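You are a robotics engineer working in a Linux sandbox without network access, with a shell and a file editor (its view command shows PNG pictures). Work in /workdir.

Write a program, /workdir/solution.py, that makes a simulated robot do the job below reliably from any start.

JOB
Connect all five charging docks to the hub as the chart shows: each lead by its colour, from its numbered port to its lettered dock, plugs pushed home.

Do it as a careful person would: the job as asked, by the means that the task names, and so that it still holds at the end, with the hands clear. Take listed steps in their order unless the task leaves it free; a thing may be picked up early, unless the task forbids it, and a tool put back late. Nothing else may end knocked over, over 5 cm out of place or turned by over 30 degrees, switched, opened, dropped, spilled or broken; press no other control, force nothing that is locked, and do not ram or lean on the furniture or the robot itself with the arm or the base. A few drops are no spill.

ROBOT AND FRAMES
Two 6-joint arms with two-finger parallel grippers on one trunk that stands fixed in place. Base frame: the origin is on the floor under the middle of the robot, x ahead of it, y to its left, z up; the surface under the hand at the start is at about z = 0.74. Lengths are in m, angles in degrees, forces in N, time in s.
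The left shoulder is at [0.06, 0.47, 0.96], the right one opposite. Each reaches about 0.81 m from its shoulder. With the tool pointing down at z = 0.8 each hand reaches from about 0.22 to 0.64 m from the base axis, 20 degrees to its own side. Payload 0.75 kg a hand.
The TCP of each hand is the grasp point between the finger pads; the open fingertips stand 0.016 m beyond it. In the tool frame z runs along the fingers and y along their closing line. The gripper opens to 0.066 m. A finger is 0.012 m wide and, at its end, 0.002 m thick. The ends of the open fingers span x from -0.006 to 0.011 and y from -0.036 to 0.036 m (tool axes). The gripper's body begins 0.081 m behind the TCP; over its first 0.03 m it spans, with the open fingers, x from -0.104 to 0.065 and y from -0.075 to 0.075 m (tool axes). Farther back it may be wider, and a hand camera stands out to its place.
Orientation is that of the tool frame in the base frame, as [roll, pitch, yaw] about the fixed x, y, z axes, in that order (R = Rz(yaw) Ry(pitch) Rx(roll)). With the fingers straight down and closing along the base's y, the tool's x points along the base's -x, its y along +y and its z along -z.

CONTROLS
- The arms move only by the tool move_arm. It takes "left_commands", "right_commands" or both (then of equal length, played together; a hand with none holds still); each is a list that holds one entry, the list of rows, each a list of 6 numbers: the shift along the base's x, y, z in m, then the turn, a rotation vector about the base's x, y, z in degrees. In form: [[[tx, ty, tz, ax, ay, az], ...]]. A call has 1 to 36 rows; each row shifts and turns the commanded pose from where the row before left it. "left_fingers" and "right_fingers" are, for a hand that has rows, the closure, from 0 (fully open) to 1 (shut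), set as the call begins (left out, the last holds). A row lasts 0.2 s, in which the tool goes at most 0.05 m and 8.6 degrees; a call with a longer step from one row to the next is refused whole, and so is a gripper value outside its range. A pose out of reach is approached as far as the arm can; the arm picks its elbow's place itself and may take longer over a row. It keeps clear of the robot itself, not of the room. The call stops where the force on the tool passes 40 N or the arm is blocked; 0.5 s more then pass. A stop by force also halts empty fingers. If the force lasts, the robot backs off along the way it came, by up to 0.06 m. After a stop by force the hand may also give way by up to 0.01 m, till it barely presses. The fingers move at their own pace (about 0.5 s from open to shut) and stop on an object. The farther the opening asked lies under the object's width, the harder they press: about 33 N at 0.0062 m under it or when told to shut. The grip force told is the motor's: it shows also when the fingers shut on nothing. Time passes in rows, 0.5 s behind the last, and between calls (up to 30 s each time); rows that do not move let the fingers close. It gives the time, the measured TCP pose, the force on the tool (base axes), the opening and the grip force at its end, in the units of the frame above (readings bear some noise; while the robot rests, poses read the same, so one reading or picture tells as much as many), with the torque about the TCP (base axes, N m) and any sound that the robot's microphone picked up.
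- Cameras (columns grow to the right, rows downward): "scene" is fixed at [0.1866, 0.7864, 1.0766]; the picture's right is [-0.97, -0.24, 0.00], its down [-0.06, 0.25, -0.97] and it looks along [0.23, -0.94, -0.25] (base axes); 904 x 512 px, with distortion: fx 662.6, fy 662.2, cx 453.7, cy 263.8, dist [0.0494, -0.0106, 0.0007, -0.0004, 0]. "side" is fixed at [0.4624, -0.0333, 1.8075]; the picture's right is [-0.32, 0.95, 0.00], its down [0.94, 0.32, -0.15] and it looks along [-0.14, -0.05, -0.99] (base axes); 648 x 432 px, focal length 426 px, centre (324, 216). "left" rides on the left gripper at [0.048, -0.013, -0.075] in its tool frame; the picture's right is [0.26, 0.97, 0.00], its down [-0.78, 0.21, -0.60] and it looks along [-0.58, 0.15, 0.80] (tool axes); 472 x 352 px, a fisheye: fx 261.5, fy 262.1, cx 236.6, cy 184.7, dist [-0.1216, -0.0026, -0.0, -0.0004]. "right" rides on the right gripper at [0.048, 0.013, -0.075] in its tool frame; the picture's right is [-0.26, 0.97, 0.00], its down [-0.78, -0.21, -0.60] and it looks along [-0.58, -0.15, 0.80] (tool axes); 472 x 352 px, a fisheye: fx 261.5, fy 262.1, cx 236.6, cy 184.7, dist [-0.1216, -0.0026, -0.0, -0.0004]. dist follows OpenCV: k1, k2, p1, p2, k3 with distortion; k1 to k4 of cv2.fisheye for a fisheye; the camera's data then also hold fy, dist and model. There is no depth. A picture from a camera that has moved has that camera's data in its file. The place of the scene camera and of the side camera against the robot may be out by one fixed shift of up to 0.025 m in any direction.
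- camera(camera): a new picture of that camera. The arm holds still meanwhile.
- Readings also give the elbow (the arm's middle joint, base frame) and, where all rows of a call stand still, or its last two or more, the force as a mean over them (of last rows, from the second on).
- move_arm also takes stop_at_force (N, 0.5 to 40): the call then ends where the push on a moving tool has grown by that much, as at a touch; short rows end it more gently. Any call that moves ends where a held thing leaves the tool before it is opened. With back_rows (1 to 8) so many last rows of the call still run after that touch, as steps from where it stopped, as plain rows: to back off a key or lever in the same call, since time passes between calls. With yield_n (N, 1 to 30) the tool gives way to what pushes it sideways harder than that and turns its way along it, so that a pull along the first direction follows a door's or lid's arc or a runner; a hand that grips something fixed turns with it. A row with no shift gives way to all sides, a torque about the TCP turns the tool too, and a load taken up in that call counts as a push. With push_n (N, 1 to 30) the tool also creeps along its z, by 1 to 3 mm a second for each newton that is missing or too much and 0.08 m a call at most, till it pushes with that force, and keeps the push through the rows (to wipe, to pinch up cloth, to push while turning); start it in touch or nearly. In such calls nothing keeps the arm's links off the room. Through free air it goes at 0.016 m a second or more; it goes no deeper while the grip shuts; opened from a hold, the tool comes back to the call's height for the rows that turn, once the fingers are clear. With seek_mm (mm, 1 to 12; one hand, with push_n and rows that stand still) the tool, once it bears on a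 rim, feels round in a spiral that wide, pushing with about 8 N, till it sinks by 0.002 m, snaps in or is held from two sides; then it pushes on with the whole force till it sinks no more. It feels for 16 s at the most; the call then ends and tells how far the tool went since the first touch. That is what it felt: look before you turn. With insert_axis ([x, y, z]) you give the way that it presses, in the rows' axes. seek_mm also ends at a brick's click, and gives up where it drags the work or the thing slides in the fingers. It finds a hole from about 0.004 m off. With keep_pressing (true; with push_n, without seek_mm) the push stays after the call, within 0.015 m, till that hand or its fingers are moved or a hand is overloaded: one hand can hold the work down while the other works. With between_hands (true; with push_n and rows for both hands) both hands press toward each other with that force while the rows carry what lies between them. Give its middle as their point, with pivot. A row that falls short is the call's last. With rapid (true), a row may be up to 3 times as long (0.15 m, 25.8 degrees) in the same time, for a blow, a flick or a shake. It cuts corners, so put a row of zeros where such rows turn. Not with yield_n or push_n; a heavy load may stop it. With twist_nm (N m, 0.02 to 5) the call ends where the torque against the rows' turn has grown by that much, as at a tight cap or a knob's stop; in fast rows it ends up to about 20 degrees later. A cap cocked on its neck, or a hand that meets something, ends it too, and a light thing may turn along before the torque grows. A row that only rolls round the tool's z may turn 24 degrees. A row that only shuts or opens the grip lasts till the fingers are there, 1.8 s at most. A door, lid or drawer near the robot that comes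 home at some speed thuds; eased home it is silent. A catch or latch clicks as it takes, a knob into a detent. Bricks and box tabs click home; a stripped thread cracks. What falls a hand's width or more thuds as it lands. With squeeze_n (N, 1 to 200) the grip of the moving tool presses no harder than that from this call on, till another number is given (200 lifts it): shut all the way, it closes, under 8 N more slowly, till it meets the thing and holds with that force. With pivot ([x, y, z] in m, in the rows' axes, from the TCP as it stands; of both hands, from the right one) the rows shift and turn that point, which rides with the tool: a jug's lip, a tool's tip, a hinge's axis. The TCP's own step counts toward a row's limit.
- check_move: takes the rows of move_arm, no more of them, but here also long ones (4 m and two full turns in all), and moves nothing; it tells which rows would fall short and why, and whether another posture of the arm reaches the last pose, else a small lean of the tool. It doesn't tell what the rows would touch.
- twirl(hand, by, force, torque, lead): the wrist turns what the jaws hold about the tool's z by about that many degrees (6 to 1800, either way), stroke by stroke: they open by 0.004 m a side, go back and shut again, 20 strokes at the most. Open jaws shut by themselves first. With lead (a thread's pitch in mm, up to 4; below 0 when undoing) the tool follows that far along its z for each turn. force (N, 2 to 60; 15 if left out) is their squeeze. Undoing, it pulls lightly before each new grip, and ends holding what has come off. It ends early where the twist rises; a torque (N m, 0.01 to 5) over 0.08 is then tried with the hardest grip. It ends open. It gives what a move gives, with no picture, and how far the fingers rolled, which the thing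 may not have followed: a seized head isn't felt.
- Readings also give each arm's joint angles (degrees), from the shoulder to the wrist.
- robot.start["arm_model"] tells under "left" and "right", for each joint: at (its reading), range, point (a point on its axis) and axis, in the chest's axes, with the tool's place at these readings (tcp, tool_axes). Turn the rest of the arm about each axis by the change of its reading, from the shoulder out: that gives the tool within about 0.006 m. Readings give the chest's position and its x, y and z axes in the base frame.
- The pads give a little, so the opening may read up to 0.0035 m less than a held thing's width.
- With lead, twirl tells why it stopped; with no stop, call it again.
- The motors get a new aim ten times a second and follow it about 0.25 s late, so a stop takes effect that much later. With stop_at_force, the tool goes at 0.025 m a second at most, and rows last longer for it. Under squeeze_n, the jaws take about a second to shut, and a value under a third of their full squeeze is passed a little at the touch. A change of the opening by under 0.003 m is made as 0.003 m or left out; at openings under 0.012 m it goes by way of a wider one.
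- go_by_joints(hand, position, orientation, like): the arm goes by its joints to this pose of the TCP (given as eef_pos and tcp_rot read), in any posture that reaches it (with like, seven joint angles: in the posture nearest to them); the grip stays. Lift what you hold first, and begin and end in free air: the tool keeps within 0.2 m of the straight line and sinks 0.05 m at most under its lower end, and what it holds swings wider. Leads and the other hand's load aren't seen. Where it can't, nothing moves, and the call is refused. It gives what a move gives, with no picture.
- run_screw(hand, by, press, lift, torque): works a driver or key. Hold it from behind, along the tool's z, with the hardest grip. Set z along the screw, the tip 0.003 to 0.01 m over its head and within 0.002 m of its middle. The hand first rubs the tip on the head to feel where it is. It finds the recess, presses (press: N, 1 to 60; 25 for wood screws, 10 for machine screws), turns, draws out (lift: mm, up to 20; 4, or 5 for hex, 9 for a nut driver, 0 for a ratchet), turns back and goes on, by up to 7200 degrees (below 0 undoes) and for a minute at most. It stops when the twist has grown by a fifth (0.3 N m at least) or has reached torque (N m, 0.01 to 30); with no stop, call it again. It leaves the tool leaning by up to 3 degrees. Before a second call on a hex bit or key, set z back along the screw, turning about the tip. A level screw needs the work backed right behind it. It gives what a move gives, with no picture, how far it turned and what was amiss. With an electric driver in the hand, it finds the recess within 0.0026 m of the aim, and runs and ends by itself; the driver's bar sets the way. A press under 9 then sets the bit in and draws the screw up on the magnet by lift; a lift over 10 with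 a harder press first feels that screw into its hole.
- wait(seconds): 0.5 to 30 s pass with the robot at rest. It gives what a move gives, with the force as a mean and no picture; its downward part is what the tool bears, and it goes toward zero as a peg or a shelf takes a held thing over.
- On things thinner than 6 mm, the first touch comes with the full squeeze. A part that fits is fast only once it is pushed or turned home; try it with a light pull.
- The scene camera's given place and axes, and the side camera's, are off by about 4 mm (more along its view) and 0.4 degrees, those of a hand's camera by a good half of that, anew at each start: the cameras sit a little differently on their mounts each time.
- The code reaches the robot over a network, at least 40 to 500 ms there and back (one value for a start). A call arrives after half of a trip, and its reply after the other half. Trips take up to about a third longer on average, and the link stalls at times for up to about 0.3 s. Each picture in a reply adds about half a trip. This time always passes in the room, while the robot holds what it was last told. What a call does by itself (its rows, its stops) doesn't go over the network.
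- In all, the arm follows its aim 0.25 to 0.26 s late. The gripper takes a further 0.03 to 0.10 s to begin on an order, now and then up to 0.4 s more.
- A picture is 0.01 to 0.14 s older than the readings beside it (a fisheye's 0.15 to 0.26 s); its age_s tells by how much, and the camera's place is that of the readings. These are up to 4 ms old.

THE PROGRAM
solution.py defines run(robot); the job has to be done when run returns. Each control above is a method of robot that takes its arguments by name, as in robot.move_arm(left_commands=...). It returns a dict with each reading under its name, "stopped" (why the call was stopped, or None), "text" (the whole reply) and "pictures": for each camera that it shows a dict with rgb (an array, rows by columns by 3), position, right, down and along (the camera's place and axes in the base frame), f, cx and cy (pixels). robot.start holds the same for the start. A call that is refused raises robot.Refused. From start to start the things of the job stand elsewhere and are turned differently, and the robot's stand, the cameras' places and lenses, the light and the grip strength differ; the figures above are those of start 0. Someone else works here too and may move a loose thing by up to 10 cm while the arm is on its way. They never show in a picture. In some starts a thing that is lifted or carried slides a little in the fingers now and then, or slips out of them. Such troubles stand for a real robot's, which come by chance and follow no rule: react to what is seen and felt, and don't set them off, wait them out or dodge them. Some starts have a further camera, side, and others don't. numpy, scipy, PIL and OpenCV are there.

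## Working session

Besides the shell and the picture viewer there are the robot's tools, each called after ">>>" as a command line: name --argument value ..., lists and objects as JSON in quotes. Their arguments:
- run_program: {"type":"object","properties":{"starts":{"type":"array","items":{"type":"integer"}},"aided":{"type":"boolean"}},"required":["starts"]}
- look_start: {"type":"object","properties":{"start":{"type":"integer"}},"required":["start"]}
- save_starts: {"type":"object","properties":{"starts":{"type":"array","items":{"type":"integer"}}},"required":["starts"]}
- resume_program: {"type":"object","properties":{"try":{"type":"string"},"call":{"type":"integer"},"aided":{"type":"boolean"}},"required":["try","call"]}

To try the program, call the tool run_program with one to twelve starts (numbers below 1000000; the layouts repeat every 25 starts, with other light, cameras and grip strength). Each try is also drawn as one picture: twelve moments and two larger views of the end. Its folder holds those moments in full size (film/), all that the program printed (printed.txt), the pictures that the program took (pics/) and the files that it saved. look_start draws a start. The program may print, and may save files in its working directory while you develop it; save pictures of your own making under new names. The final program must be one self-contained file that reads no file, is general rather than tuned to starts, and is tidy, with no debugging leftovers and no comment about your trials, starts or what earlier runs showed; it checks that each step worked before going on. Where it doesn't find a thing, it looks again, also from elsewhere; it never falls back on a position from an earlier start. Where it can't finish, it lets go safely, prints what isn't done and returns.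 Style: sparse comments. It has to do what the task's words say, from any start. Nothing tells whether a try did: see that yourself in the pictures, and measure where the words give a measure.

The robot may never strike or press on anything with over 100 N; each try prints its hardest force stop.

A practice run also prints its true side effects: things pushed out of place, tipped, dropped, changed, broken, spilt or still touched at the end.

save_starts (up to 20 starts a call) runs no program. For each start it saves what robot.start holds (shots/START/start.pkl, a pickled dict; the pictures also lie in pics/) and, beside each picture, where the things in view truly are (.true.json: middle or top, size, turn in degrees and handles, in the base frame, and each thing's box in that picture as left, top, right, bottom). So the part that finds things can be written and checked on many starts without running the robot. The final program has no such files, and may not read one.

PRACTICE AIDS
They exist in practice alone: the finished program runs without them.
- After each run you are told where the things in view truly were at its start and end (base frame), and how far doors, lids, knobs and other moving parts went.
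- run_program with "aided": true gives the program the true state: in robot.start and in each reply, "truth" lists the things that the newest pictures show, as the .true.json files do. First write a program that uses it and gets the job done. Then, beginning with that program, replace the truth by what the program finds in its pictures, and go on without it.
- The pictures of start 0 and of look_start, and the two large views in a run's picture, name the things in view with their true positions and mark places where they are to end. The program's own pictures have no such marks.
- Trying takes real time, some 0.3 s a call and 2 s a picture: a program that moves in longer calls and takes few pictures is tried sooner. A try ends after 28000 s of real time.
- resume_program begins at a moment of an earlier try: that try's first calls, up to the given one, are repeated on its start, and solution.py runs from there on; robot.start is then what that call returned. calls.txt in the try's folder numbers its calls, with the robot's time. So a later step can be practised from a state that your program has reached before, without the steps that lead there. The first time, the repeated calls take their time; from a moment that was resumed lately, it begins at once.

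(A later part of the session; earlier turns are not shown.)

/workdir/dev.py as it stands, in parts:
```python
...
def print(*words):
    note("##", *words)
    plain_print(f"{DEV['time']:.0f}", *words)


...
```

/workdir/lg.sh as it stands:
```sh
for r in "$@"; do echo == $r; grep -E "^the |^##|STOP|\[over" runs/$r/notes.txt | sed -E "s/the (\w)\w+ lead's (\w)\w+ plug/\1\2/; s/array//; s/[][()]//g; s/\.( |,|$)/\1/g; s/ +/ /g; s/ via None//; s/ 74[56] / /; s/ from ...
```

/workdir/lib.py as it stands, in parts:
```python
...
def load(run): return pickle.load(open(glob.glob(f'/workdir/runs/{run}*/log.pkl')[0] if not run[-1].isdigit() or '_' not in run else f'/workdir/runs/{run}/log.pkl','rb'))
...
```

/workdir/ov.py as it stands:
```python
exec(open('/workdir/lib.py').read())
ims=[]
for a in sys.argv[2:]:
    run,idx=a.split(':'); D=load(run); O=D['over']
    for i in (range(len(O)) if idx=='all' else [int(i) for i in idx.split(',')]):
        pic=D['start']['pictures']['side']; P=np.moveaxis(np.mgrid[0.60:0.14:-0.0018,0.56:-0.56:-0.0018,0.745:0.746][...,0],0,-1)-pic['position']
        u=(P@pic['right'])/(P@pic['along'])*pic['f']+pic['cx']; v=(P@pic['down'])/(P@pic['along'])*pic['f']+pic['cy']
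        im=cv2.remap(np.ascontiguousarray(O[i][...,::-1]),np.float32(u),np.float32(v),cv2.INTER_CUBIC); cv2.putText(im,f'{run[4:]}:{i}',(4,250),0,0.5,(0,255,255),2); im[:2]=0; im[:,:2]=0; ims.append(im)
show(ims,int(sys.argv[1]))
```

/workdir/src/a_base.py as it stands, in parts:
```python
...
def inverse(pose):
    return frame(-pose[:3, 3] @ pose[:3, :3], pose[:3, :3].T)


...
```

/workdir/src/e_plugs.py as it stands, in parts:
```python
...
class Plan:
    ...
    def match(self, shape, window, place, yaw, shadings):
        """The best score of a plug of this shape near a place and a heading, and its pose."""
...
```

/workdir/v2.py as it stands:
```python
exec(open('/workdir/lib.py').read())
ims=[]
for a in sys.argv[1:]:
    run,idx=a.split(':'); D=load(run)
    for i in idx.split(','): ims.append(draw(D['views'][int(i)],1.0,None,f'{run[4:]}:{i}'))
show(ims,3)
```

```bash
cd /workdir; bash lg.sh 029_start129; grep crossing runs/029_start129/notes.txt; python3 z5.py | grep -v "^02[0-8]"; python3 ov.py 5 029_start129:all
```

```text
== 029_start129

rr A L15 450 57 -8 via 316, 90, -43 @0
yf 1 L22 410 -15 3 @1
wf 5 R15 411 -155 12 via 356, -220, 29 @2
yr C R22 417 -103 3 @3
wf 5 R22 368 -220 -23 @4
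bf 4 R0 376 -316 -20 via 316, -360, 0 @5
wr E R22 429 -240 5 @6
gf 3 L22 396 209 -12 via 356, 300, 4 @7
rf 2 L22 463 146 -13 @8
gr D L8 397 119 -5 via 276, 260, -23 @9
rr A L22 314 87 -33
## rr is not where it was
## rr cannot be taken up
gr D L22 301 267 -172 via 316, -30, -43 @10
gf 3 R34 365 -46 -29 @11
gr D R22 319 -37 -52
## gr is not where it was
gr D R22 354 -94 -77 @12
bf 4 R0 315 -359 -3 via 316, -110, 35 @13
br B R8 350 -403 3 via 291, -180, 0 @14
bf 4 R22 312 -111 8 @15
br B R22 290 -181 3 via 316, -130, -70 @16
br B L28 315 -133 -69 @17
rr A R8 363 -186 -89 via 316, 0, -70 @18
rr A L22 305 -10 -125 @19
## calls 946 time 1477.4 cpu 144.4

crossing white blue []
crossing red green [(27, 11, 2.84)]
029_start134 wfR8 t-1.9 [0.7, -0.6, 0.9]→32[4.4, -0.6, 1.1] | t-1.6 [1.5, -0.3, 1.1]→32[4.1, -0.8, 0.8] | t-1.8 [-1.6, 1.8, 0.4]→12[-1.6, 1.8, 0.4] | t-1.5 [0.8, -0.6, 1.4]→32[4.8, -1.0, 1.1]
029_start137 wrR22 t-2.7 [-0.4, 0.4, -1.2]→32[4.3, -0.1, -2.2] | t-2.0 [-0.4, -0.3, -0.9]→27[6.4, -0.3, -0.6]S
029_start137 rfL8 t-0.9 [1.0, -0.3, 0.1]→32[5.8, -1.1, -0.1] | t-1.4 [0.7, -0.4, 0.4]→24[5.9, -0.8, 0.3]S
029_start138 rrL22 t-2.1 [0.6, 0.2, -0.6]→32[11.7, 0.3, -0.5] | t-1.2 [1.4, -0.2, -1.0]→32[3.3, -0.1, -1.2] | t-1.2 [0.6, 0.3, -0.2]→32[3.4, 0.2, -0.3]
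029_start138 rrL28 t-2.0 [0.7, -0.1, -0.4]→32[6.5, -0.1, -1.1] | t-1.6 [-0.4, 0.2, 0.1]→24[6.0, 0.2, 0.1]S
flat 1 208 [ 0.95 -0.16  0.62  2.62 -0.21  0.59 21.6 ] [0.97 0.65 0.67 1.51 0.8  0.68 2.24]
flat 0 9 [-1.66 -0.09 -1.37 -1.14 -0.18 -1.44 23.67] [2.47 1.06 2.77 2.88 1.17 2.79 7.45]
round 1 207 [ 0.63  0.07 -0.13  2.55  0.05 -0.17 21.24] [0.85 0.45 0.6  1.4  0.52 0.64 2.  ]
round 0 19 [-0.21  0.29 -0.79  0.69  0.36 -0.79 31.21] [0.87 0.21 0.44 0.93 0.25 0.44 3.35]
```

View /workdir/v/b.png

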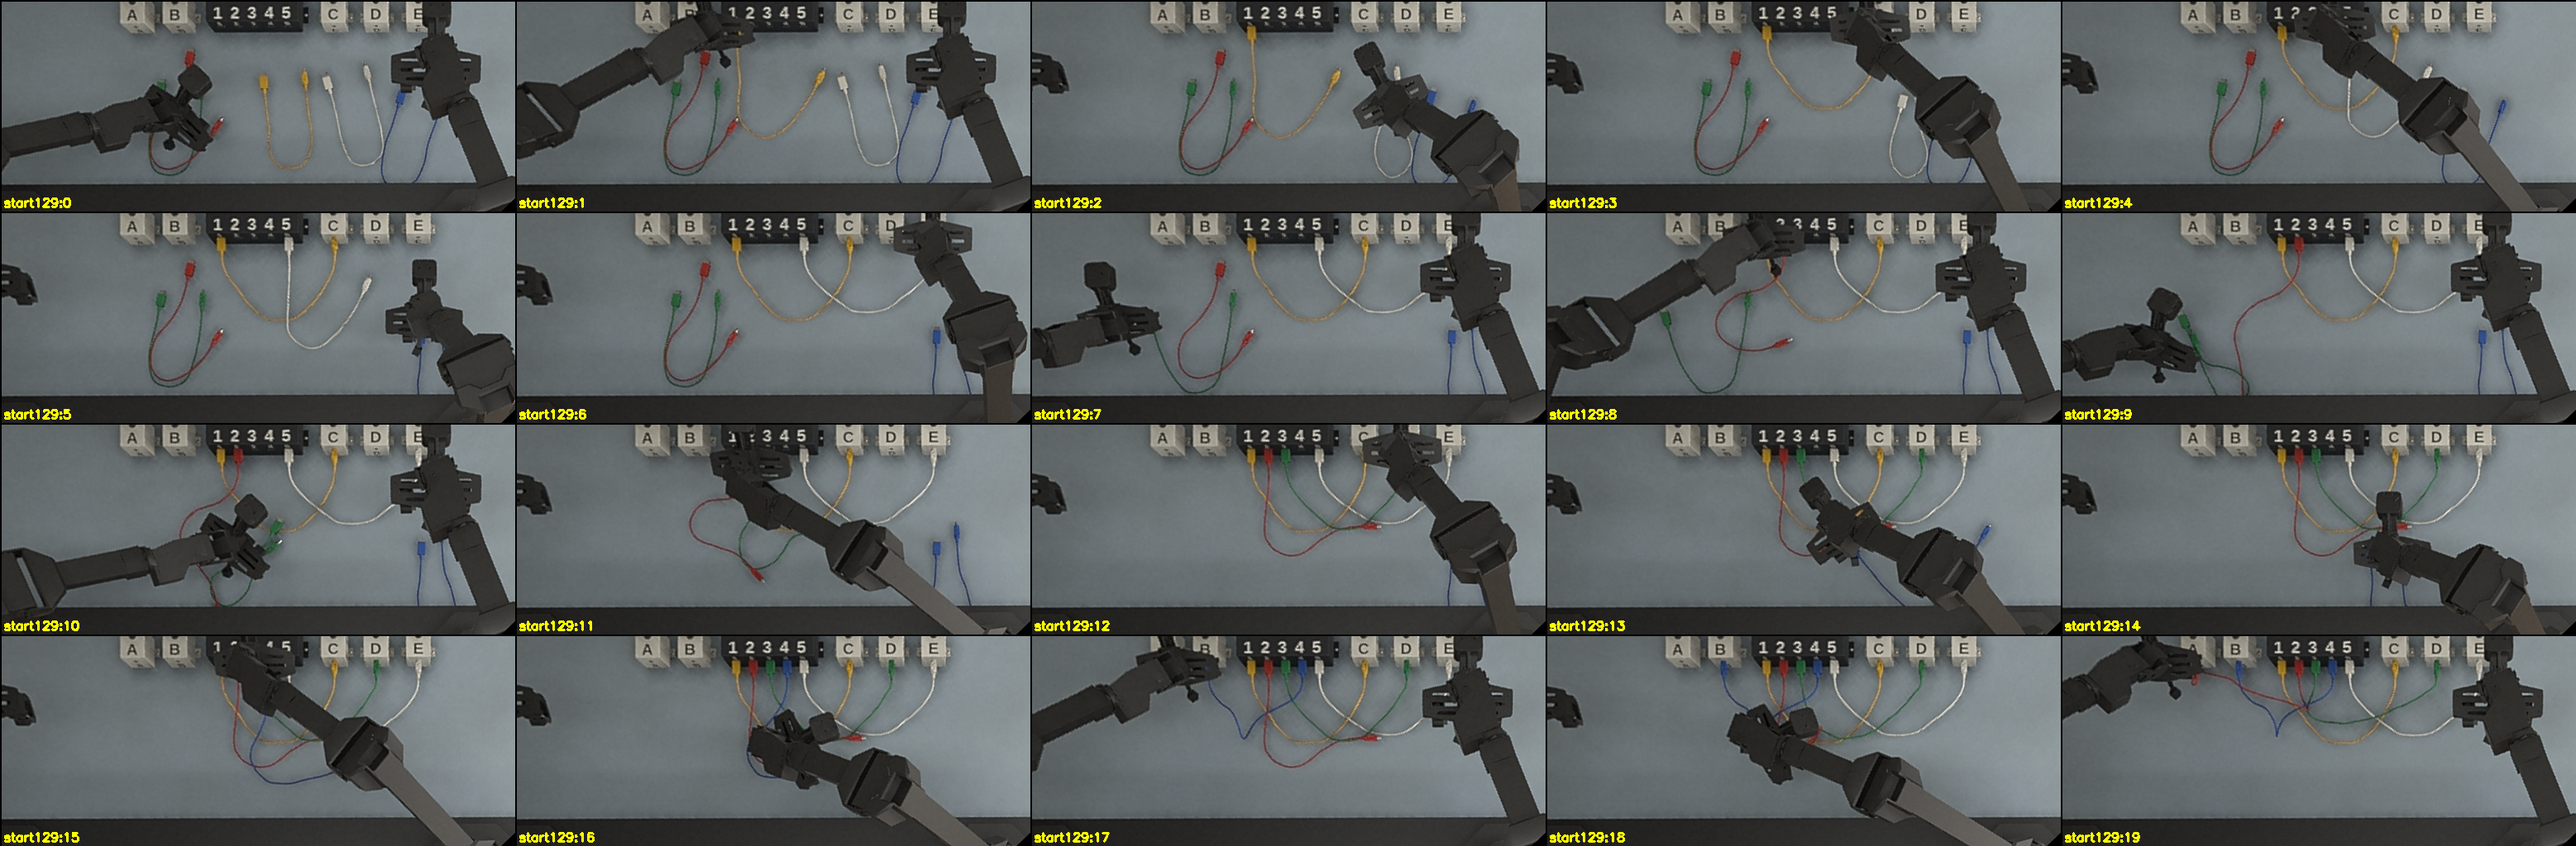

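```bash
cd /workdir; for r in 029_start134 029_start137 029_start138; do n=$(grep -n "does not go" runs/$r/notes.txt | head -1 | cut -d: -f1); s=$(awk -v n=$n 'NR<n && /^the /{l=NR} END{print l}' runs/$r/notes.txt); echo == $r; sed -n "${s},$((n+1))p" runs/$r/notes.txt | cut -c1-130 | sed 's/  */ /g' | grep -v "^ push \(4\|17\|24\|30\) \|wide\|cover"; done
```

```text
== 029_start134
the white lead's flat plug 5 right 8 from [ 301. -269. 745.] 32 via None
 [view 44 call 145 t 179 right fit 0.86]
 locate flat score 0.79 det 5.8 share 0.87 clutter 0 [ 298.8 -269.9 745.1] 33.3 roll 0.0 moved [-2.2 -0.9 0.1]
 [view 45 call 147 t 181 right fit 0.84]
 locate flat score 0.78 det 8.2 share 0.80 clutter 0 [ 298.2 -270. 746.3] 33.2 roll 0.0 moved [-3.8 -2. 1.3]
 down [-0.7 -0.7 0.3] [-5.6 -7. 12.9]
 eased [3.3 3. 1.8] [-1.3 -1.6 -1.3]
 [view 46 call 153 t 187 right fit 0.82]
 inspect share 0.62 [-1.3 -0.1 0. 0.1 0.4 1.1] w 15.9
 [view 47 call 155 t 190 right fit 0.71]
 inspect share 0.72 [-1.3 -0.2 0.1 0. 0.2 0.7] w 15.9
 [view 48 call 157 t 192 right fit 0.74]
 inspect share 0.73 [-1.3 -0.1 0.1 0.1 0.1 0.8] w 15.9
 aim [0. 0. 0.] tip [-3.6 1.8 0.5] lead [ 0. -0. 1.] 0.0
 touch [-1.9 1.5 1. ]
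 push 12 [ 0.7 -0.6 0.9] [-7.6 3.1 -0.5] 
 push 21 [ 2.2 -0.7 0.8] [-17.9 1.7 -4.3] 
 push 27 [ 4.4 -0.6 1. ] [-27.1 0.9 -5.1] 
 push 32 [ 4.4 -0.6 1.1] [-33.5 -4.2 -5.8] 
 [view 49 call 171 t 208 right fit 0.75]
 inspect share 0.70 [-1.4 -0. 0.2 0.1 -0.1 0.4] w 15.9
 aim [0. 0.8 1.2] tip [-4.9 2.2 2. ] lead [ 0. -0.5 0.6] 0.0
 touch [-1.6 1. 1.2]
 push 12 [ 1.5 -0.3 1.1] [-6.3 2.7 -0.4] 
 push 21 [ 3. -0.6 0.7] [-22.1 -0.9 -2.3] 
 push 27 [ 4.2 -0.9 0.9] [-31.4 -0.7 -5.2] 
 push 32 [ 4.1 -0.8 0.8] [-36.1 -4.1 -4.6] 
 [view 50 call 185 t 223 right fit 0.74]
 inspect share 0.67 [-1.4 -0.1 0. -0.1 -0.1 0.2] w 15.9
 aim [0. 0.8 1.8] tip [-3.8 1. 1.3] lead [ 0. -0.6 0.7] 0.0
 touch [-1.8 2. 0.8]
 push 12 [-1.6 1.8 0.4] [-15.6 -0.1 0.2] 
 [view 51 call 193 t 231 right fit 0.74]
 inspect share 0.66 [-1.4 -0. 0.1 0. -0. 0.1] w 15.9
 aim [0. 0.8 1.8] tip [-3.4 0.1 2.9] lead [ 0. -1.1 1. ] 0.0
 touch [-1.5 0.3 1.7]
 push 12 [ 0.8 -0.6 1.4] [-11.9 -0.3 -1.7] 
 push 21 [ 3.1 -0.9 1.4] [-19.2 1.6 -4.1] 
 push 27 [ 4.7 -1. 1.2] [-26.6 1.3 -4.2] 
 push 32 [ 4.8 -1. 1.1] [-34.1 -4.3 -2.1] 
 [view 52 call 208 t 249 right fit 0.79]
 [view 53 call 212 t 254 right fit 0.85]
## the white lead's flat plug does not go into its socket
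the white lead's flat plug 5 right 8 from [ 296. -272. 745.] 35 via None
== 029_start137
the red lead's flat plug 2 left 28 from [318. 248. 745.] -13 via None
 [view 57 call 221 t 292 left fit 0.51]
 locate flat score 0.88 det 5.7 share 0.97 clutter 0 [318.6 248.5 744.6] -14.8 roll 0.0 moved [ 0.6 0.5 -0.4]
 [view 58 call 223 t 294 left fit 0.45]
 locate flat score 0.88 det 8.0 share 0.91 clutter 0 [318.9 248.2 744.7] -14.5 roll 0.0 moved [ 0.9 0.2 -0.3]
 down [-1.3 -1.2 1.1] [-15.9 9.3 24.1]
 eased [ 8.8 -8. 7.2] [-1.1 0.3 -2.3]
 down [-0.4 -0.6 1. ] [-15.6 11. 25.8]
 eased [ 8.3 -11.2 7.9] [-0.1 -1.1 -2.2]
 [view 59 call 233 t 305 left fit 0.53]
 inspect share 0.91 [ 0. 0. 0. -0. 0. 0.] w 15.8
 [view 60 call 235 t 308 left fit 0.67]
 inspect share 0.88 [ 0.2 -0. 0. 0.1 -0.6 -0.5] w 15.8
 [view 61 call 237 t 310 left fit 0.68]
 inspect share 0.83 [-0.1 -0.1 0.2 0.1 -0.3 -0.4] w 15.8
 aim [0. 0. 0.] tip [-4.6 -0.2 1.3] lead [0. 0. 1.] 0.0
 touch [-4.3 -2.6 -1.4]
 push 12 [-4.2 -3. -1.5] [-13.9 0. 1.6] 
 [view 62 call 245 t 319 left fit 0.69]
 inspect share 0.81 [-0.1 -0.1 0.3 0.2 -0.3 -0.4] w 15.8
 aim [0. 0. 0.] tip [-4.1 0.3 2.8] lead [0. 0.7 1.5] 0.0
 touch [-4.2 -1.9 0.8]
 push 12 [-4.2 -2.4 0.6] [-12.2 -3.2 0.5] 
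 [view 63 call 253 t 327 left fit 0.68]
 inspect share 0.83 [-0.1 -0.1 0.2 0.1 -0.5 -0.3] w 15.8
 aim [0. 0. 0.] tip [-4.2 1.6 2. ] lead [0. 1.4 1.2] 0.0
 touch [-4. -0.5 -0.8]
 push 12 [-4.2 -0.9 -1. ] [-11.9 -2. 0.7] 
 [view 64 call 261 t 336 left fit 0.70]
 inspect share 0.84 [-0.2 -0.2 0.2 0.1 -0.5 -0.2] w 15.8
 aim [0. 0.2 0.8] tip [-4.3 1.1 2.2] lead [0. 1.6 1.5] 0.0
 touch [-4.1 -1.6 -0.3]
 push 12 [-4.1 -2. -0.5] [-12.5 -2.3 1.1] 
 [view 65 call 269 t 344 left fit 0.68]
 inspect share 0.83 [-0.2 -0.2 0.2 0.1 -0.5 -0.1] w 15.8
 aim [0. 0.5 0.8] tip [-4.7 1.8 3.6] lead [0. 2.2 1.8] 0.0
 touch [-4. 0.2 0.9]
 push 12 [-3.8 -0.2 0.8] [-14.2 -1.5 1.8] 
 [view 66 call 277 t 353 left fit 0.68]
 inspect share 0.84 [-0.2 -0.2 0.2 0.1 -0.6 -0. ] w 15.8
 aim [ 0. 1. -0.8] tip [-4.7 3.8 0.7] lead [0. 2.3 1.8] 0.0
 touch [-4.5 1.6 -1.5]
 push 12 [-4.4 0.3 -1.7] [-13.8 0.1 -0.6] 
 [view 67 call 285 t 362 left fit 0.68]
 inspect share 0.82 [-0.1 -0.2 0.2 0.1 -0.6 0.1] w 15.8
 aim [0. 0. 1.2] tip [-4.6 1.1 4.1] lead [0. 2.1 2. ] 0.0
 touch [-4.6 -0.5 1.5]
 push 12 [-4.6 -1. 1.2] [-13.6 -1. 1.4] 
 [view 68 call 293 t 370 left fit 0.67]
 inspect share 0.82 [-0.2 -0.3 0.2 0.1 -0.5 0.2] w 15.8
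 aim [ 0. 0. -1.8] tip [-4.5 1.8 -0. ] lead [0. 2.3 1.9] 0.0
 touch [-3.8 -0.5 -1.3]
 push 12 [-3.8 -1.1 -1.4] [-13. -0.6 0.5] 
 [view 69 call 302 t 381 left fit 0.52]
 [view 70 call 306 t 386 left fit 0.57]
## the red lead's flat plug does not go into its socket
the red lead's flat plug 2 left 8 from [305. 253. 745.] -20 via None
== 029_start138
the red lead's round plug A left 22 from [317. -49. 746.] -69 via None
 [view 90 call 304 t 444 left fit 0.62]
 locate round score 0.84 det 5.8 share 0.82 clutter 0 [317. -49.8 745.2] -71.9 roll 0.0 moved [ 0. -0.8 -0.8]
 [view 91 call 306 t 446 left fit 0.59]
 locate round score 0.80 det 8.5 share 0.80 clutter 0 [317.7 -50.7 744.5] -72.0 roll 0.0 moved [ 0.7 -0.7 -1.5]
 down [ 0.2 -0.7 0.7] [-0.5 0.2 1.1]
 [view 92 call 311 t 452 left fit 0.70]
 inspect share 0.74 [ 1.1 0. -0.4 0.1 1.4 0.2] w 10.8
 [view 93 call 313 t 457 left fit 0.54]
 inspect share 0.90 [ 0.5 -0.1 -0.3 0.1 0.2 0.4] w 10.8
 [view 94 call 315 t 459 left fit 0.62]
 inspect share 0.89 [ 0.4 -0.1 -0.3 -0.1 0.2 0.4] w 10.8
 aim [0. 0. 0.] tip [-4.1 -1.8 0.4] lead [0. 0. 1.] 0.0
 touch [-2.1 -0.3 -1.1]
 push 12 [ 0.6 0.2 -0.6] [-11.1 -1.6 0.7] 
 push 21 [ 1.7 0.2 -0.8] [-23.8 0.4 6.1] 
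 push 27 [ 5.3 0.4 -1.9] [-26.2 -1.7 1.7] 
 push 32 [11.7 0.3 -0.5] [-28.7 -1.6 0.6] 
 [view 95 call 329 t 478 left fit 0.64]
 inspect share 0.86 [ 0. 0. -0. -0. -0. -0.] w 10.8
 aim [ 0. 0. -0.2] tip [-4.3 -0.6 -0.8] lead [0. 0.1 1.4] 0.0
 touch [-1.2 -0.4 -1. ]
 push 12 [ 1.4 -0.2 -1. ] [-12.3 1.1 0.9] 
 push 21 [ 3.2 -0.1 -1.1] [-23.1 0.6 5.1] 
 push 27 [ 3.3 -0.1 -1.2] [-29.2 0.7 6.6] 
 push 32 [ 3.3 -0.1 -1.2] [-35.5 -1. 7.5] 
 [view 96 call 343 t 496 left fit 0.66]
 inspect share 0.91 [-0.1 -0. -0. -0. -0. 0.4] w 10.8
 aim [ 0. 0.2 -0.2] tip [-4.8 -0.3 3.3] lead [0. 0.2 1.6] 0.0
 touch [-1.2 0.3 -0.3]
 push 12 [ 0.6 0.3 -0.2] [-12.4 -0.2 -2.9] 
 push 21 [ 3.2 0.1 -0.1] [-19.6 -0.9 0.1] 
 push 27 [ 3.4 0.2 -0.3] [-29.1 -0.6 4. ] 
 push 32 [ 3.4 0.2 -0.3] [-31.2 -3. 6. ] 
 [view 97 call 358 t 518 left fit 0.77]
 [view 98 call 362 t 524 left fit 0.66]
## the red lead's round plug does not go into its socket
 [view 99 call 364 t 528 left fit 0.61]
```

```bash
cd /workdir; cat > z7.py <<'E'
import glob,re,sys,numpy as np,cv2
A=[];Dn=[]
for f in sorted(glob.glob('/workdir/runs/02[012389]_*/notes.txt')+glob.glob('/workdir/runs/03*/notes.txt')):
    for l in open(f):
        m=re.match(r"the (\w+) lead's (\w+) plug \S+ (\w+) (-?\d+) from",l)
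        nums=lambda:[float(x) for x in re.findall(r'-?\d+\.?\d*',l)]
        if m: k=m.group(2); c=m.group(1); side=m.group(3); n=0; pitch=int(m.group(4)); fr=[float(x) for x in re.findall(r'-?\d+\.?\d*',l.split('from')[1])][:4]
        if l.strip().startswith('inspect'): ins=nums()
        if l.strip().startswith('down'): Dn.append(dict(f=f[14:-10],side=side,pitch=pitch,fr=fr,d=nums(),e=None))
        if l.strip().startswith('eased'): Dn[-1]['e']=nums()
        if l.strip().startswith('touch'): a=dict(f=f[14:-10],k=k,c=c,side=side,t=nums(),p=[],snap=False,n=n,pitch=pitch,ins=ins); A.append(a); n+=1
        if l.strip().startswith('push'): a['p'].append(nums()); a['snap']='SNAP' in l
np.set_printoptions(precision=1,suppress=True,linewidth=200)
if __name__=='__main__':
  for side in ('left','right'):
   for name,sel in (('snap',lambda a:a['snap'] and a['p'][-1][0]<=24),('jam',lambda a:len(a['p'])>=6)):
    for white in (0,1):
      v=[a for a in A if a['k']=='round' and a['side']==side and sel(a) and len(a['p'])>=3 and (a['c']=='white')==white]
      if v:
        M=np.array([a['p'][0][1:]+a['p'][1][1:]+a['p'][2][1:]+a['ins'][1:7] for a in v]); print(side,name,white,len(v),*[M.mean(0)[k:k+6] for k in (0,6,12,18)])
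  E=[d for d in Dn if d['e']]; print(len(Dn),len(E))
  for d in E:
    if np.linalg.norm(d['e'][:3])>4: print(d['f'],d['side'],d['pitch'],np.array(d['fr']),np.array(d['d']),np.array(d['e'][:3]))
E
python3 z7.py
```

```text
left snap 0 83 [-0.8 -0.1 -0.3 -5.7  0.4  0.5] [  0.6  -0.   -0.4 -11.5  -0.5  -0.2] [  2.6  -0.   -0.5 -15.9  -0.5   0.9] [-0.6 -0.  -0.2 -0.   0.7 -0.1]
left jam 0 7 [-0.9  0.1 -0.5 -4.5 -0.5  1.4] [  0.4   0.2  -0.5 -12.7   0.2   0.9] [  1.4   0.3  -0.4 -17.7  -0.1   2.4] [-1.2 -0.1 -0.4 -0.   0.5  0.3]
right snap 0 82 [-0.8  0.2  0.1 -5.6 -0.5  0.7] [  0.8   0.1   0.  -11.7   0.4   0.2] [  2.7   0.1  -0.  -16.    0.7   1.2] [ 0.4  0.  -0.1  0.   0.6 -0.2]
right snap 1 39 [-0.9  0.2  0.2 -5.5  0.2  1. ] [  0.3   0.2   0.2 -11.3   0.7  -0.1] [  2.1   0.2   0.2 -15.3   1.2   0.3] [ 0.9 -0.   0.1  0.  -0.1 -0.1]
right jam 0 1 [-0.7  0.2 -0.7 -9.6 -1.5  1.4] [  1.    0.2  -0.6 -13.8  -1.3   1. ] [  1.5   0.4  -0.8 -17.9  -0.2   3.3] [ 0.   0.1 -0.2  0.   0.  -1.1]
right jam 1 13 [-1.5  0.4 -1.  -5.9  0.5  0.9] [ -0.5   0.3  -1.  -11.3   1.   -0.4] [  0.5   0.3  -1.  -16.8   1.1   1.7] [ 0.2  0.1  0.  -0.1 -0.2 -0.3]
1013 261
020_start13 right 15 [ 374. -174.  745.   29.] [ 1.6  1.4  2.8 -2.4 -3.   9.7] [2.4 2.7 2.8]
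020_start16 right 28 [ 356. -270.  745.   -1.] [ -0.2   0.6   0.1 -10.2  -7.4  16.9] [3.6 5.6 2.1]
020_start16 right 8 [ 394. -316.  746.   13.] [ 0.   0.2  0.3 -6.9 -2.   9.7] [3.6 1.4 1.3]
020_start19 left 34 [418. 361. 745.  25.] [ 0.4 -1.4  0.1 -7.   0.4 10.6] [ 3.3 -2.8  1.2]
020_start21 right 15 [ 437. -176.  745.   13.] [-0.5 -0.3  0.5 -7.3 -5.9  9.4] [3.8 3.8 3. ]
020_start21 right 8 [ 311. -370.  745.   43.] [ -2.   -1.5   1.2 -11.7  -7.1  24. ] [7.4 2.5 3.2]
020_start21 right 8 [ 311. -370.  745.   43.] [-0.1  0.1  1.2 -9.3 -3.9 22.6] [8.8 1.7 3.4]
020_start21 right 15 [ 426. -399.  746.   32.] [-0.8 -0.1 -0.4 -8.5 -3.4  9.8] [4.2 0.5 1.1]
020_start22 right 0 [ 337. -339.  745.   31.] [-2.1 -1.1  0.5 -9.3 -5.3 17.7] [7.  3.1 2.7]
020_start22 left 34 [308.  93. 746. -17.] [-0.3  0.7  0.1 -3.8  7.8  9.7] [ 0.9 -3.4  2.1]
020_start22 right 0 [ 311. -389.  745.   25.] [-1.8 -1.4  0.3 -9.2 -5.3 21.4] [6.7 1.8 2.2]
020_start23 right 8 [ 272. -233.  745.   31.] [ 1.   1.7  0.8 -5.6 -4.1  9.8] [3.5 2.1 1.4]
020_start23 right 8 [ 313. -299.  746.   21.] [-0.2 -0.5  0.4 -6.1 -4.2 12.7] [3.8 3.2 1.6]
020_start23 right 8 [ 313. -299.  746.   21.] [ -1.3  -1.8   0.4 -12.   -4.8  20. ] [8.1 4.5 3.6]
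020_start36 right 15 [ 305. -174.  745.   60.] [-0.5  0.3  0.6 -6.7 -5.1 12.4] [2.5 2.9 2. ]
020_start36 left 15 [418. 300. 745.  41.] [ 0.3 -0.3  0.9 -7.4  3.9 10.3] [ 3.  -2.7  2. ]
020_start49 right 8 [ 274. -149.  745.   59.] [ -0.5  -1.9   1.1  -5.7 -10.4  15.5] [4.  7.9 5. ]
020_start49 left 22 [395. 357. 745.  32.] [ 1.9 -0.6  0.3 -8.7  1.7 11.1] [ 7.8 -3.2  1.3]
020_start49 right 22 [ 316. -200.  746.  -25.] [ 0.3 -1.4  0.4 -7.1 -7.2 10.7] [3.  2.5 1.5]
022_start78 left 40 [326. 350. 745.  44.] [-0.   0.2  1.2 -7.2 -0.1 15.4] [ 4.1 -1.4  1.8]
022_start86 left 15 [416. 301. 745.  32.] [ 0.8 -1.   0.7 -5.7  1.6 11. ] [ 4.2 -2.1  2. ]
022_start86 right 15 [ 302. -174.  745.   60.] [ 0.7 -0.5  1.6 -2.2 -6.5 20. ] [1.7 2.8 2.3]
022_start86 right 8 [ 389. -298.  746.   29.] [-0.  -0.6  0.9 -6.6 -5.4 11.3] [3.6 2.1 2.5]
022_start86 right 22 [ 302. -211.  745.    1.] [ 1.2  0.1  0.3 -4.4 -5.8 11.2] [2.2 3.3 1.2]
022_start86 right 22 [ 322. -280.  746.    0.] [ 0.2  0.3  0.6 -6.6 -3.9 14.5] [2.9 3.6 1.2]
022_start86 left 15 [443. 360. 746.  11.] [-0.4  0.2 -0.3 -7.6  1.2  9.7] [ 4.2 -0.4  1.1]
022_start86 left 15 [442. 428. 745.  19.] [-0.7  0.5 -0.5 -9.3  0.5 11.1] [ 4.9 -0.7  1. ]
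022_start86 left 15 [442. 428. 745.  19.] [-1.9  0.4 -0.5 -9.2  2.4 10.6] [ 4.2 -2.   0.8]
022_start86 left 40 [321. 180. 745.  -9.] [ 0.2  0.8  3.1 -4.6  7.9 12.2] [ 2.  -3.1  3.5]
022_start86 left 40 [321. 180. 745.  -9.] [ 0.2 -0.   3.  -6.3  4.8 12.3] [ 5.1 -3.1  3.9]
022_start87 left 15 [452. 439. 745. -19.] [-0.7 -0.5 -0.4 -9.7  0.7 11.5] [ 5.5 -0.9  1.9]
022_start88 righttug 8 [ 395. -399.  745.    0.] [ 0.8  0.2  0.1 -8.7 -2.5 14.8] [6.9 1.7 1.9]
022_start90 right 22 [ 321. -180.  746.   11.] [ 0.3  0.1  0.2 -5.9 -6.3 10. ] [2.6 3.8 0.5]
022_start92 left 15 [411. 252. 746.   8.] [ -0.8   1.2   0.4 -10.    7.1  16.2] [ 7.6 -4.7  4.2]
022_start92 left 15 [411. 252. 746.   8.] [-0.3  0.3  0.6 -7.6  4.9 10.2] [ 4.1 -3.8  2.9]
023_start105 right 22 [ 452. -228.  746.   -3.] [-0.7 -0.6  0.  -9.1 -6.4 11.7] [4.3 4.9 2.7]
023_start105 left 22 [511. 339. 745. -27.] [ -1.6   1.2   0.4 -10.3   4.2   9.8] [ 3.8 -2.6  3.3]
023_start106 right 22 [ 398. -401.  746.  -36.] [ -0.4  -0.1   0.3 -10.8  -1.3  17.4] [ 5.2 -1.6  1.9]
023_start106 left 15 [436. 325. 745. -37.] [-0.8  1.   0.  -9.9  3.9 11.2] [ 5.6 -2.5  3.3]
023_start106 left 40 [312. 138. 745.  -8.] [ 0.9 -0.2 -0.3 -7.4  9.8 12.7] [ 2.8 -6.6  2.1]
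023_start108 right 22 [ 364. -220.  745.    7.] [ -1.1  -1.6   0.8  -9.9 -10.5  18.2] [5.4 7.7 5.7]
023_start108 right 22 [ 364. -220.  745.    7.] [-1.3 -1.4  1.  -8.9 -5.7 10.9] [3.5 2.8 3.3]
023_start108 right 22 [ 455. -308.  745.    8.] [-0.9 -0.8  0.  -8.8 -5.1  9.1] [2.9 2.2 1.8]
023_start108 left 22 [297.  24. 746. -80.] [ 1.3  0.5  0.9 -3.1  8.6  9.2] [ 1.7 -4.5  2.9]
023_start108 right 22 [ 318. -170.  745.   12.] [-0.  -0.3  0.3 -7.8 -7.9 13.4] [3.7 5.5 2.8]
023_start108 left 15 [437. 290. 746.  -8.] [-0.4  1.1 -0.4 -8.5  4.1  9.3] [ 3.3 -1.9  1.3]
023_start108 left 40 [314.  77. 746. -16.] [-1.3 -0.9  0.6 -6.9  6.6 10.1] [-0.1 -4.   1.9]
023_start109 right 8 [ 315. -482.  745.   55.] [-0.2 -0.2 -0.1 -6.4  2.1 11.3] [ 3.9 -1.4  0.5]
023_start109 right 28 [ 317. -253.  745.   16.] [ -0.8  -0.5   0.8 -14.9 -11.2  24.3] [9.  8.8 6.6]
023_start109 right 28 [ 319. -322.  746.    5.] [ 0.  -0.6  1.2 -5.4 -1.7 10.8] [3.4 2.2 1.6]
023_start110 right 22 [ 319. -154.  745.   12.] [-0.5  1.   0.3 -4.9 -6.4  9.2] [1.2 5.2 1.7]
023_start110 left 28 [358. 458. 745.  27.] [ -0.1  -0.6   0.7 -16.7  -3.9  27.2] [11.1 -2.9  4.7]
023_start114 left 15 [438. 332. 746.  11.] [-1.2 -0.3 -1.  -8.8  2.8  9.7] [ 5.  -2.7  1.7]
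023_start114 right 22 [ 377. -376.  746.  -35.] [ 0.4 -0.8 -0.5 -7.4 -0.4 11.8] [5.1 1.9 1.2]
023_start115 righttug 28 [ 322. -223.  745.    8.] [  0.8   0.9   2.1 -10.7  -7.5  19.3] [5.7 7.2 4.7]
023_start115 righttug 28 [ 322. -223.  745.    8.] [ 0.6  1.8  2.1 -7.8 -6.9 16.3] [3.3 7.3 4.1]
023_start115 righttug 22 [ 330. -219.  745.    7.] [-0.7 -0.2  0.8 -9.5 -7.2 14.9] [3.2 4.4 2.6]
023_start115 righttug 22 [ 330. -221.  745.    3.] [-0.3  0.2  0.4 -7.3 -4.9 13.4] [2.8 4.1 1.9]
023_start115 left 8 [301. 260. 746. -37.] [ 0.2 -0.4  1.5 -6.4  5.2 16.8] [ 4.2 -4.3  2.8]
023_start115 left 8 [301. 260. 746. -37.] [-0.7 -0.3  1.6 -6.6  7.1 18.4] [ 5.9 -6.1  4.4]
023_start115 right 8 [ 319. -162.  745.   55.] [-0.1  0.5  0.5 -4.2 -5.9 14.7] [4.2 5.9 3.5]
023_start115 right 8 [ 319. -162.  745.   55.] [-1.3 -1.8  0.5 -7.4 -9.5 12. ] [4.2 3.9 3.5]
023_start115 right 34 [ 319. -205.  745.   72.] [ 1.9 -0.8  1.  -5.7 -9.7 14.6] [5.1 3.5 3.4]
023_start115 right 34 [ 319. -205.  745.   72.] [ 1.6 -0.1  0.9 -4.3 -6.4 11.8] [4.  1.8 2.4]
023_start118 right 22 [ 466. -186.  746.    0.] [ -0.9   0.6   0.2 -10.   -5.9   9.9] [2.8 2.4 1.9]
028_start126 right 22 [ 390. -218.  745.    0.] [-0.2  1.   1.6 -7.9 -5.7 13.7] [2.5 6.2 4. ]
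028_start126 right 22 [ 390. -218.  745.    0.] [ 1.1  0.2  1.7 -9.5 -4.2 13.4] [5.4 4.2 4.2]
028_start126 right 15 [ 428. -450.  745.  -17.] [-0.2 -0.5  0.1 -9.2  0.6 10.3] [5.3 0.3 2. ]
028_start126 right 22 [ 311. -181.  745.   16.] [ 1.6  0.4  0.4 -4.6 -3.   9.3] [2.4 4.5 1.1]
028_start126 right 28 [ 311. -251.  746.    7.] [ 1.1 -1.2  0.9 -6.1 -5.9 13.7] [5.5 5.7 2.4]
028_start127 left 8 [307. 269. 746. -40.] [-1.9  2.1  0.5 -8.6 11.2 22.1] [ 5.5 -5.7  3.1]
028_start127 left 8 [307. 269. 746. -40.] [-1.3  1.6  0.3 -9.6  9.5 20.7] [ 7.1 -6.   3.5]
028_start128 right 34 [ 421. -411.  746.  -13.] [ 0.9  0.4  0.5 -9.  -2.2 12.5] [5.2 1.4 2.3]
028_start128 right 34 [ 421. -411.  746.  -13.] [  1.3   0.    0.5 -10.6   0.   14. ] [5.2 2.  2.1]
028_start131 right 15 [ 389. -142.  746.   36.] [-1.1 -1.5 -0.7 -8.7 -8.4 10.7] [4.4 3.6 3.2]
028_start131 left 40 [316. 146. 745.  -8.] [-1.7  1.6  0.7 -5.   7.6 10.9] [ 1.6 -4.1  2.7]
028_start132 left 15 [402. 265. 745.  -3.] [-1.   0.6  0.4 -9.8  3.2 12.2] [ 5.  -4.3  3.1]
028_start132 left 8 [395. 176. 746.  -5.] [-0.9  0.4  0.3 -7.   3.4  9.5] [ 2.5 -2.7  2.3]
028_start140 right 22 [ 393. -440.  746.  -36.] [  0.1  -0.2   0.1 -10.4   1.6  14. ] [5.3 1.5 1.6]
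028_start140 right 22 [ 393. -440.  746.  -36.] [ -0.4  -0.1   0.3 -10.8  -0.7  15.7] [5.2 1.5 2.2]
028_start143 right 22 [ 384. -193.  746.   -8.] [ 1.8  1.5  3.  -6.3 -4.5 10.4] [3.  2.7 3.7]
028_start143 right 22 [ 384. -193.  746.   -8.] [ 1.5  0.7  3.1 -4.6 -4.7 10.9] [3.5 3.3 4. ]
028_start143 left 22 [322.  95. 746. -57.] [ 0.5 -1.3  0.  -4.5  7.7  9.9] [ 2.4 -4.8  2.1]
028_start143 right 15 [ 284. -214.  745.   -7.] [ -0.5   0.3   1.1 -10.6  -5.3  22. ] [6.2 9.1 4.3]
029_start129 left 22 [ 301.  267.  746. -172.] [ 0.7 -0.3  1.3 -7.2  4.1 14. ] [ 3.8 -2.8  1.9]
029_start129 left 22 [ 301.  267.  746. -172.] [ 0.8 -0.5  1.2 -8.6  2.9 15.3] [ 4.3 -4.5  3.1]
029_start129 right 34 [365. -46. 745. -29.] [ 0.6  0.2  4.3 -3.   0.2 11.1] [1.8 1.5 5.3]
029_start130 right 22 [ 302. -268.  745.   -9.] [ 0.6  0.  -0.5 -6.  -4.7  9.2] [2.7 3.1 0.3]
029_start133 left 40 [317.  73. 746. -17.] [-0.5 -0.4  0.4 -5.3  8.3  9.9] [ 0.1 -6.4  2. ]
029_start134 right 8 [ 301. -269.  745.   32.] [-0.7 -0.7  0.3 -5.6 -7.  12.9] [3.3 3.  1.8]
029_start134 right 8 [ 296. -272.  745.   35.] [-0.6  0.3  0.3 -6.5 -7.6 19.3] [6.8 6.8 2.7]
029_start134 right 8 [ 316. -482.  745.   55.] [ 0.3  0.4 -0.1 -6.2 -2.8 14.9] [ 5.  -0.   1.2]
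029_start134 right 28 [ 315. -253.  745.   16.] [ 1.5  1.   0.5 -8.7 -4.8 13.6] [4.6 3.5 2. ]
029_start134 right 28 [ 315. -253.  745.   16.] [ 1.1  2.1  0.6 -5.1 -3.8  9.6] [2.8 2.6 1.4]
029_start136 right 28 [ 323. -358.  746.   -9.] [ 0.4 -0.2  0.6 -6.5 -2.9 14. ] [4.3 3.1 1.6]
029_start137 lefttug 15 [373. 223. 745. -17.] [ 0.4  0.3  0.4 -6.4  4.9 11.1] [ 3.8 -2.5  1.7]
029_start137 left 28 [318. 248. 745. -13.] [ -1.3  -1.2   1.1 -15.9   9.3  24.1] [ 8.8 -8.   7.2]
029_start137 left 28 [318. 248. 745. -13.] [ -0.4  -0.6   1.  -15.6  11.   25.8] [  8.3 -11.2   7.9]
029_start137 left 8 [400. 389. 746.   0.] [-0.6  1.   0.5 -7.   2.5 11.8] [ 4.  -0.3  2.3]
029_start137 left 22 [317. 175. 746. -16.] [-0.5 -1.1  0.1 -8.4  4.5  9.9] [ 1.5 -3.5  1.6]
029_start137 right 22 [ 359. -302.  745.   -3.] [  0.7   1.    0.3 -10.9  -2.2  13.5] [3.3 2.2 1.1]
029_start138 right 8 [ 401. -357.  745.   20.] [ -0.8  -0.1  -0.7 -11.3  -2.1  15. ] [9.  2.5 2.7]
029_start138 left 22 [392. 305. 746.  16.] [ 0.5  0.2 -0.2 -7.2  4.3  9.8] [ 4.5 -3.3  1.4]
029_start139 right 22 [ 402. -220.  745.  -28.] [ 0.1 -0.7  0.8 -6.6 -5.6 10.6] [3.1 3.4 1.9]
029_start139 right 8 [ 380. -378.  746.  -35.] [ -1.1  -1.1   0.7 -11.8  -0.9  17.6] [9.5 1.6 3.7]
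029_start139 right 22 [ 364. -258.  746.  -52.] [ 2.   0.9  1.  -7.3 -3.9 10.3] [5.3 3.2 2. ]
029_start139 left 34 [318.  93. 746. -17.] [-0.3  0.7  0.5 -5.9 10.4 10.9] [ 0.8 -4.4  1.9]
029_start139 right 22 [ 300. -308.  745.   -3.] [ -0.8  -0.2   0.7 -16.5 -11.   29.5] [ 9.3 11.   6.6]
029_start139 right 22 [ 300. -308.  745.   -3.] [  1.6   1.7   0.5 -16.8  -6.3  31.6] [10.7  8.1  4.3]
029_start139 right 28 [ 361. -401.  746.  -16.] [  0.1   0.9   1.1 -10.2   0.1  17.6] [5.6 2.8 2.6]
029_start139 right 28 [ 361. -401.  746.  -16.] [ 0.1  0.4  1.  -7.5 -1.6 17.8] [4.9 3.7 2.5]
```

```bash
cd /workdir; python3 - <<'E'
exec(open('/workdir/lib.py').read())
D=load('029_start129'); out=[]
for i,d in enumerate(D['views'][70:140],70):
    t=d['pose']@inverse(d['mount'])
    if t[0,3]<0.25: out.append((i,d['side'][0],(t[:2,3]*100).round().astype(int).tolist()))
print(out)
E
grep -n "not where it was" -B3 -A3 runs/029_start129/notes.txt | head -12 | cut -c1-150
```

```text
[(75, 'l', [23, 4]), (76, 'l', [23, 13]), (83, 'r', [23, -5]), (84, 'l', [23, 23]), (91, 'r', [23, -14]), (92, 'l', [23, 31]), (99, 'r', [23, -23]), (100, 'l', [23, 40]), (105, 'r', [23, -32]), (109, 'r', [23, -41]), (113, 'r', [23, -50]), (120, 'l', [23, 10]), (122, 'l', [23, 1]), (125, 'l', [23, 19]), (130, 'r', [23, -8]), (133, 'l', [23, 29]), (137, 'r', [23, -17])]
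218-      [over 9]
219-the red lead's round plug A left 22 from [314.  87. 746.] -33 via None
220-      [view 70 call 247 t 316 left fit 0.74]
221:## the red lead's round plug is not where it was
222-      [view 71 call 249 t 319 left fit 0.64]
223-      [view 72 call 251 t 321 left fit 0.59]
224-      [view 73 call 253 t 324 left fit 0.68]
--
439-      [over 11]
440-the green lead's round plug D right 22 from [319. -37. 746.] -52 via None
441-      [view 254 call 732 t 1188 right fit 0.53]
442:## the green lead's round plug is not where it was
```

```bash
cd /workdir; python3 v2.py 029_start129:70,75,76,84,120,125
```

```text
(no output)
```

View /workdir/v/b.png

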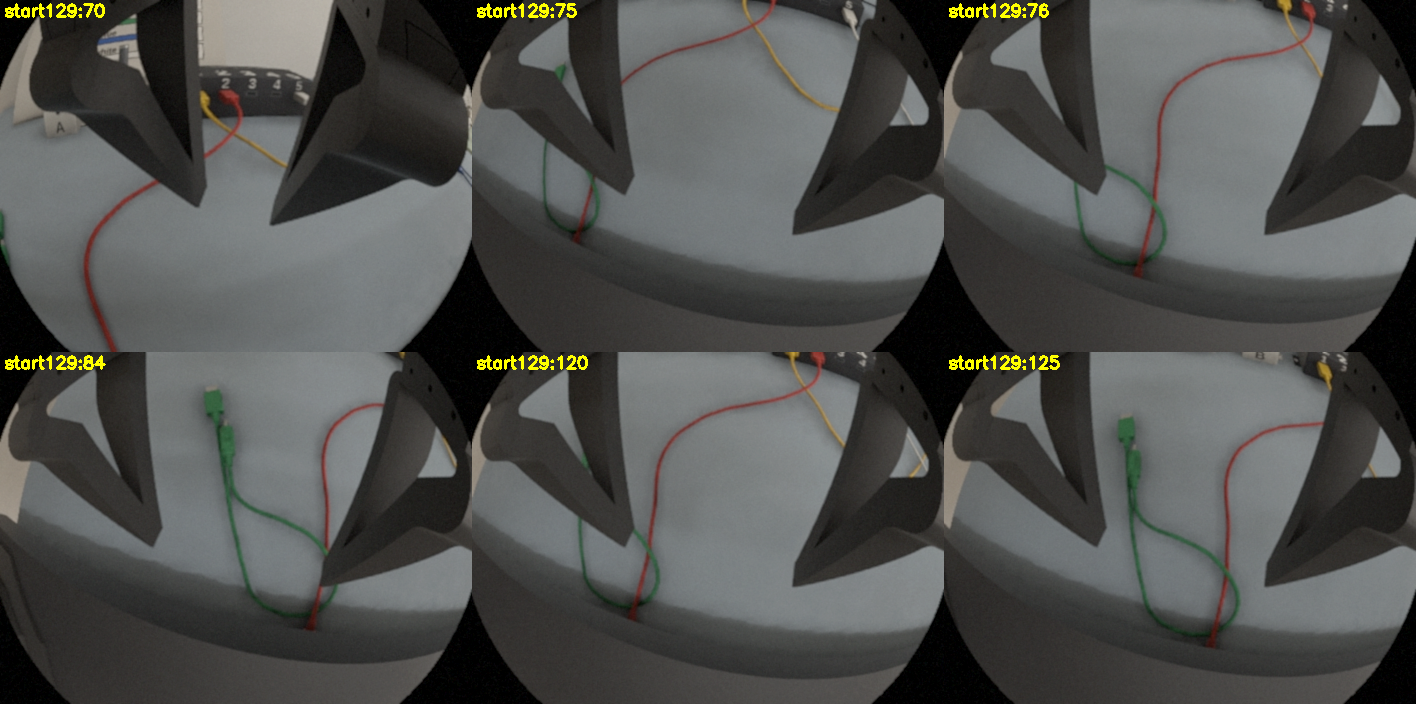

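```bash
cd /workdir; sed -n 40,200p p1.py; grep "^4 " v/new_a.txt; python3 p1.py 4 | grep -v '^[lr]'
```

```text
    for a,b in ((q,p),(p,q)):
        if a.home: continue
        A,B=job.pose_of(a),job.pose_of(b); d=A[:2,3]-B[:2,3]; n=np.linalg.norm(d); xy=B[:2,3]+d*min(1,0.335/n); n=min(n,0.335); ch=np.arctan2(d[1],d[0]); sl=1-n/0.42
        sd=1 if a.kind=='flat' else -1; lp=b.home and sd*d[1]<-0.04
        if b.home and not lp: ch=sd*(sd*ch%(2*np.pi))
        nat=np.sign(ch)*max(0,abs(ch)-sl**.5*(2+.3*sl)+(n>0.19)*(12 if b.home else 4)*DEG+lp*25*DEG); h=heading(A)
        tol=np.interp(n,(0.16,0.21),(19,3))*DEG*(1 if a is p else 1.5)
        put(job,a,a.shape.lying(*xy,np.clip(h,nat-tol,nat+tol)+dice.normal()*4*DEG*(a is p or n>0.2)))
    paint(job,p)
def pic(job,txt):
    im=np.full((450,1240,3),90,np.uint8)
    for c,bgr in (('white',(255,255,255)),('green',(0,200,0)),('yellow',(0,220,255)),('blue',(255,100,0)),('red',(0,0,255))): im[job.cables[c]>0.5]=bgr
    im=np.ascontiguousarray(cv2.resize(im[:390,80:1160][::-1,::-1],None,fx=1/3.2,fy=1/3.2,interpolation=cv2.INTER_AREA)); cv2.putText(im,txt,(2,118),0,0.4,(0,255,255),1); im[:2]=0; im[:,:2]=0; return im
if __name__=='__main__':
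  ims=[]
  for s in map(int,sys.argv[1:]):
    job=fake(s); t=time.time(); P=Planner(job); out=[]; ims.append(pic(job,str(s)))
    if s in (11,13):
        g={(p.colour[0]+p.kind[0]):p for p in job.plugs}; a,b,piv=(g['rf'],g['gr'],(0.31,0.21)) if s==11 else (g['gr'],g['rf'],(0.25,0.18))
        m=P.unhook(a,b,piv); job.upper[frozenset(('red','green'))]=b.colour; print(m.errand.arm.side,m.spot[:3,3]*1000,heading(m.spot)/DEG); put(job,a,m.spot); paint(job,a); ims.append(pic(job,'unhook'))
    while P.next_plug() and len(out)<30:
        job.known_takers={}; m=P.next_move()
        if not m: out.append(f'STUCK {P.next_plug()}'); break
        e,spot,_=m; p=e.plug; hook=[l[0].colour[0] for l in P.leads if P.lies_under(p,l[0]) and outside(hull(P.area(l[0])),p.seen.place)<0]; P.note_lift(p); settle(job,p,spot)
        if spot is not None: p.tried.append(spot[1,3])
        if hook: out.append('HOOK'+hook[0])
        out.append(p.colour[0]+p.kind[0]+(f'({spot[0,3]*100:.0f},{spot[1,3]*100:.0f},{heading(spot)/DEG:.0f})' if spot is not None else f'={e.arm.side[0].upper()}{e.pitch/DEG:.0f}')); ims.append(pic(job,out[-1]))
    print(s,'o',OFF.get(s,0),len(out),f'{time.time()-t:.0f}s',' '.join(out),flush=True)
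  show(ims[:44],4)
4 o 0 19 9s rr(32,9,-43) yf=L22 wf(36,-22,29) yr=R22 wf=R15 bf(32,-36,0) wr=R22 rf=L28 gf(44,29,0) gr(28,14,-56) rr=L22 gf(32,20,0) gr(32,-8,-25) gf=L40 gr=R22 bf(32,-7,46) br(32,-13,0) bf=R22 br=L28
4 o 0 19 8s rr(32,9,-43) yf=L22 wf(36,-22,29) yr=R22 wf=R15 bf(32,-36,0) wr=R22 rf=L28 gf(44,29,0) gr(28,14,-56) rr=L22 gf(32,20,0) gr(32,-8,-25) gf=L40 gr=R22 bf(32,-7,46) br(32,-13,0) bf=R22 br=L34
```

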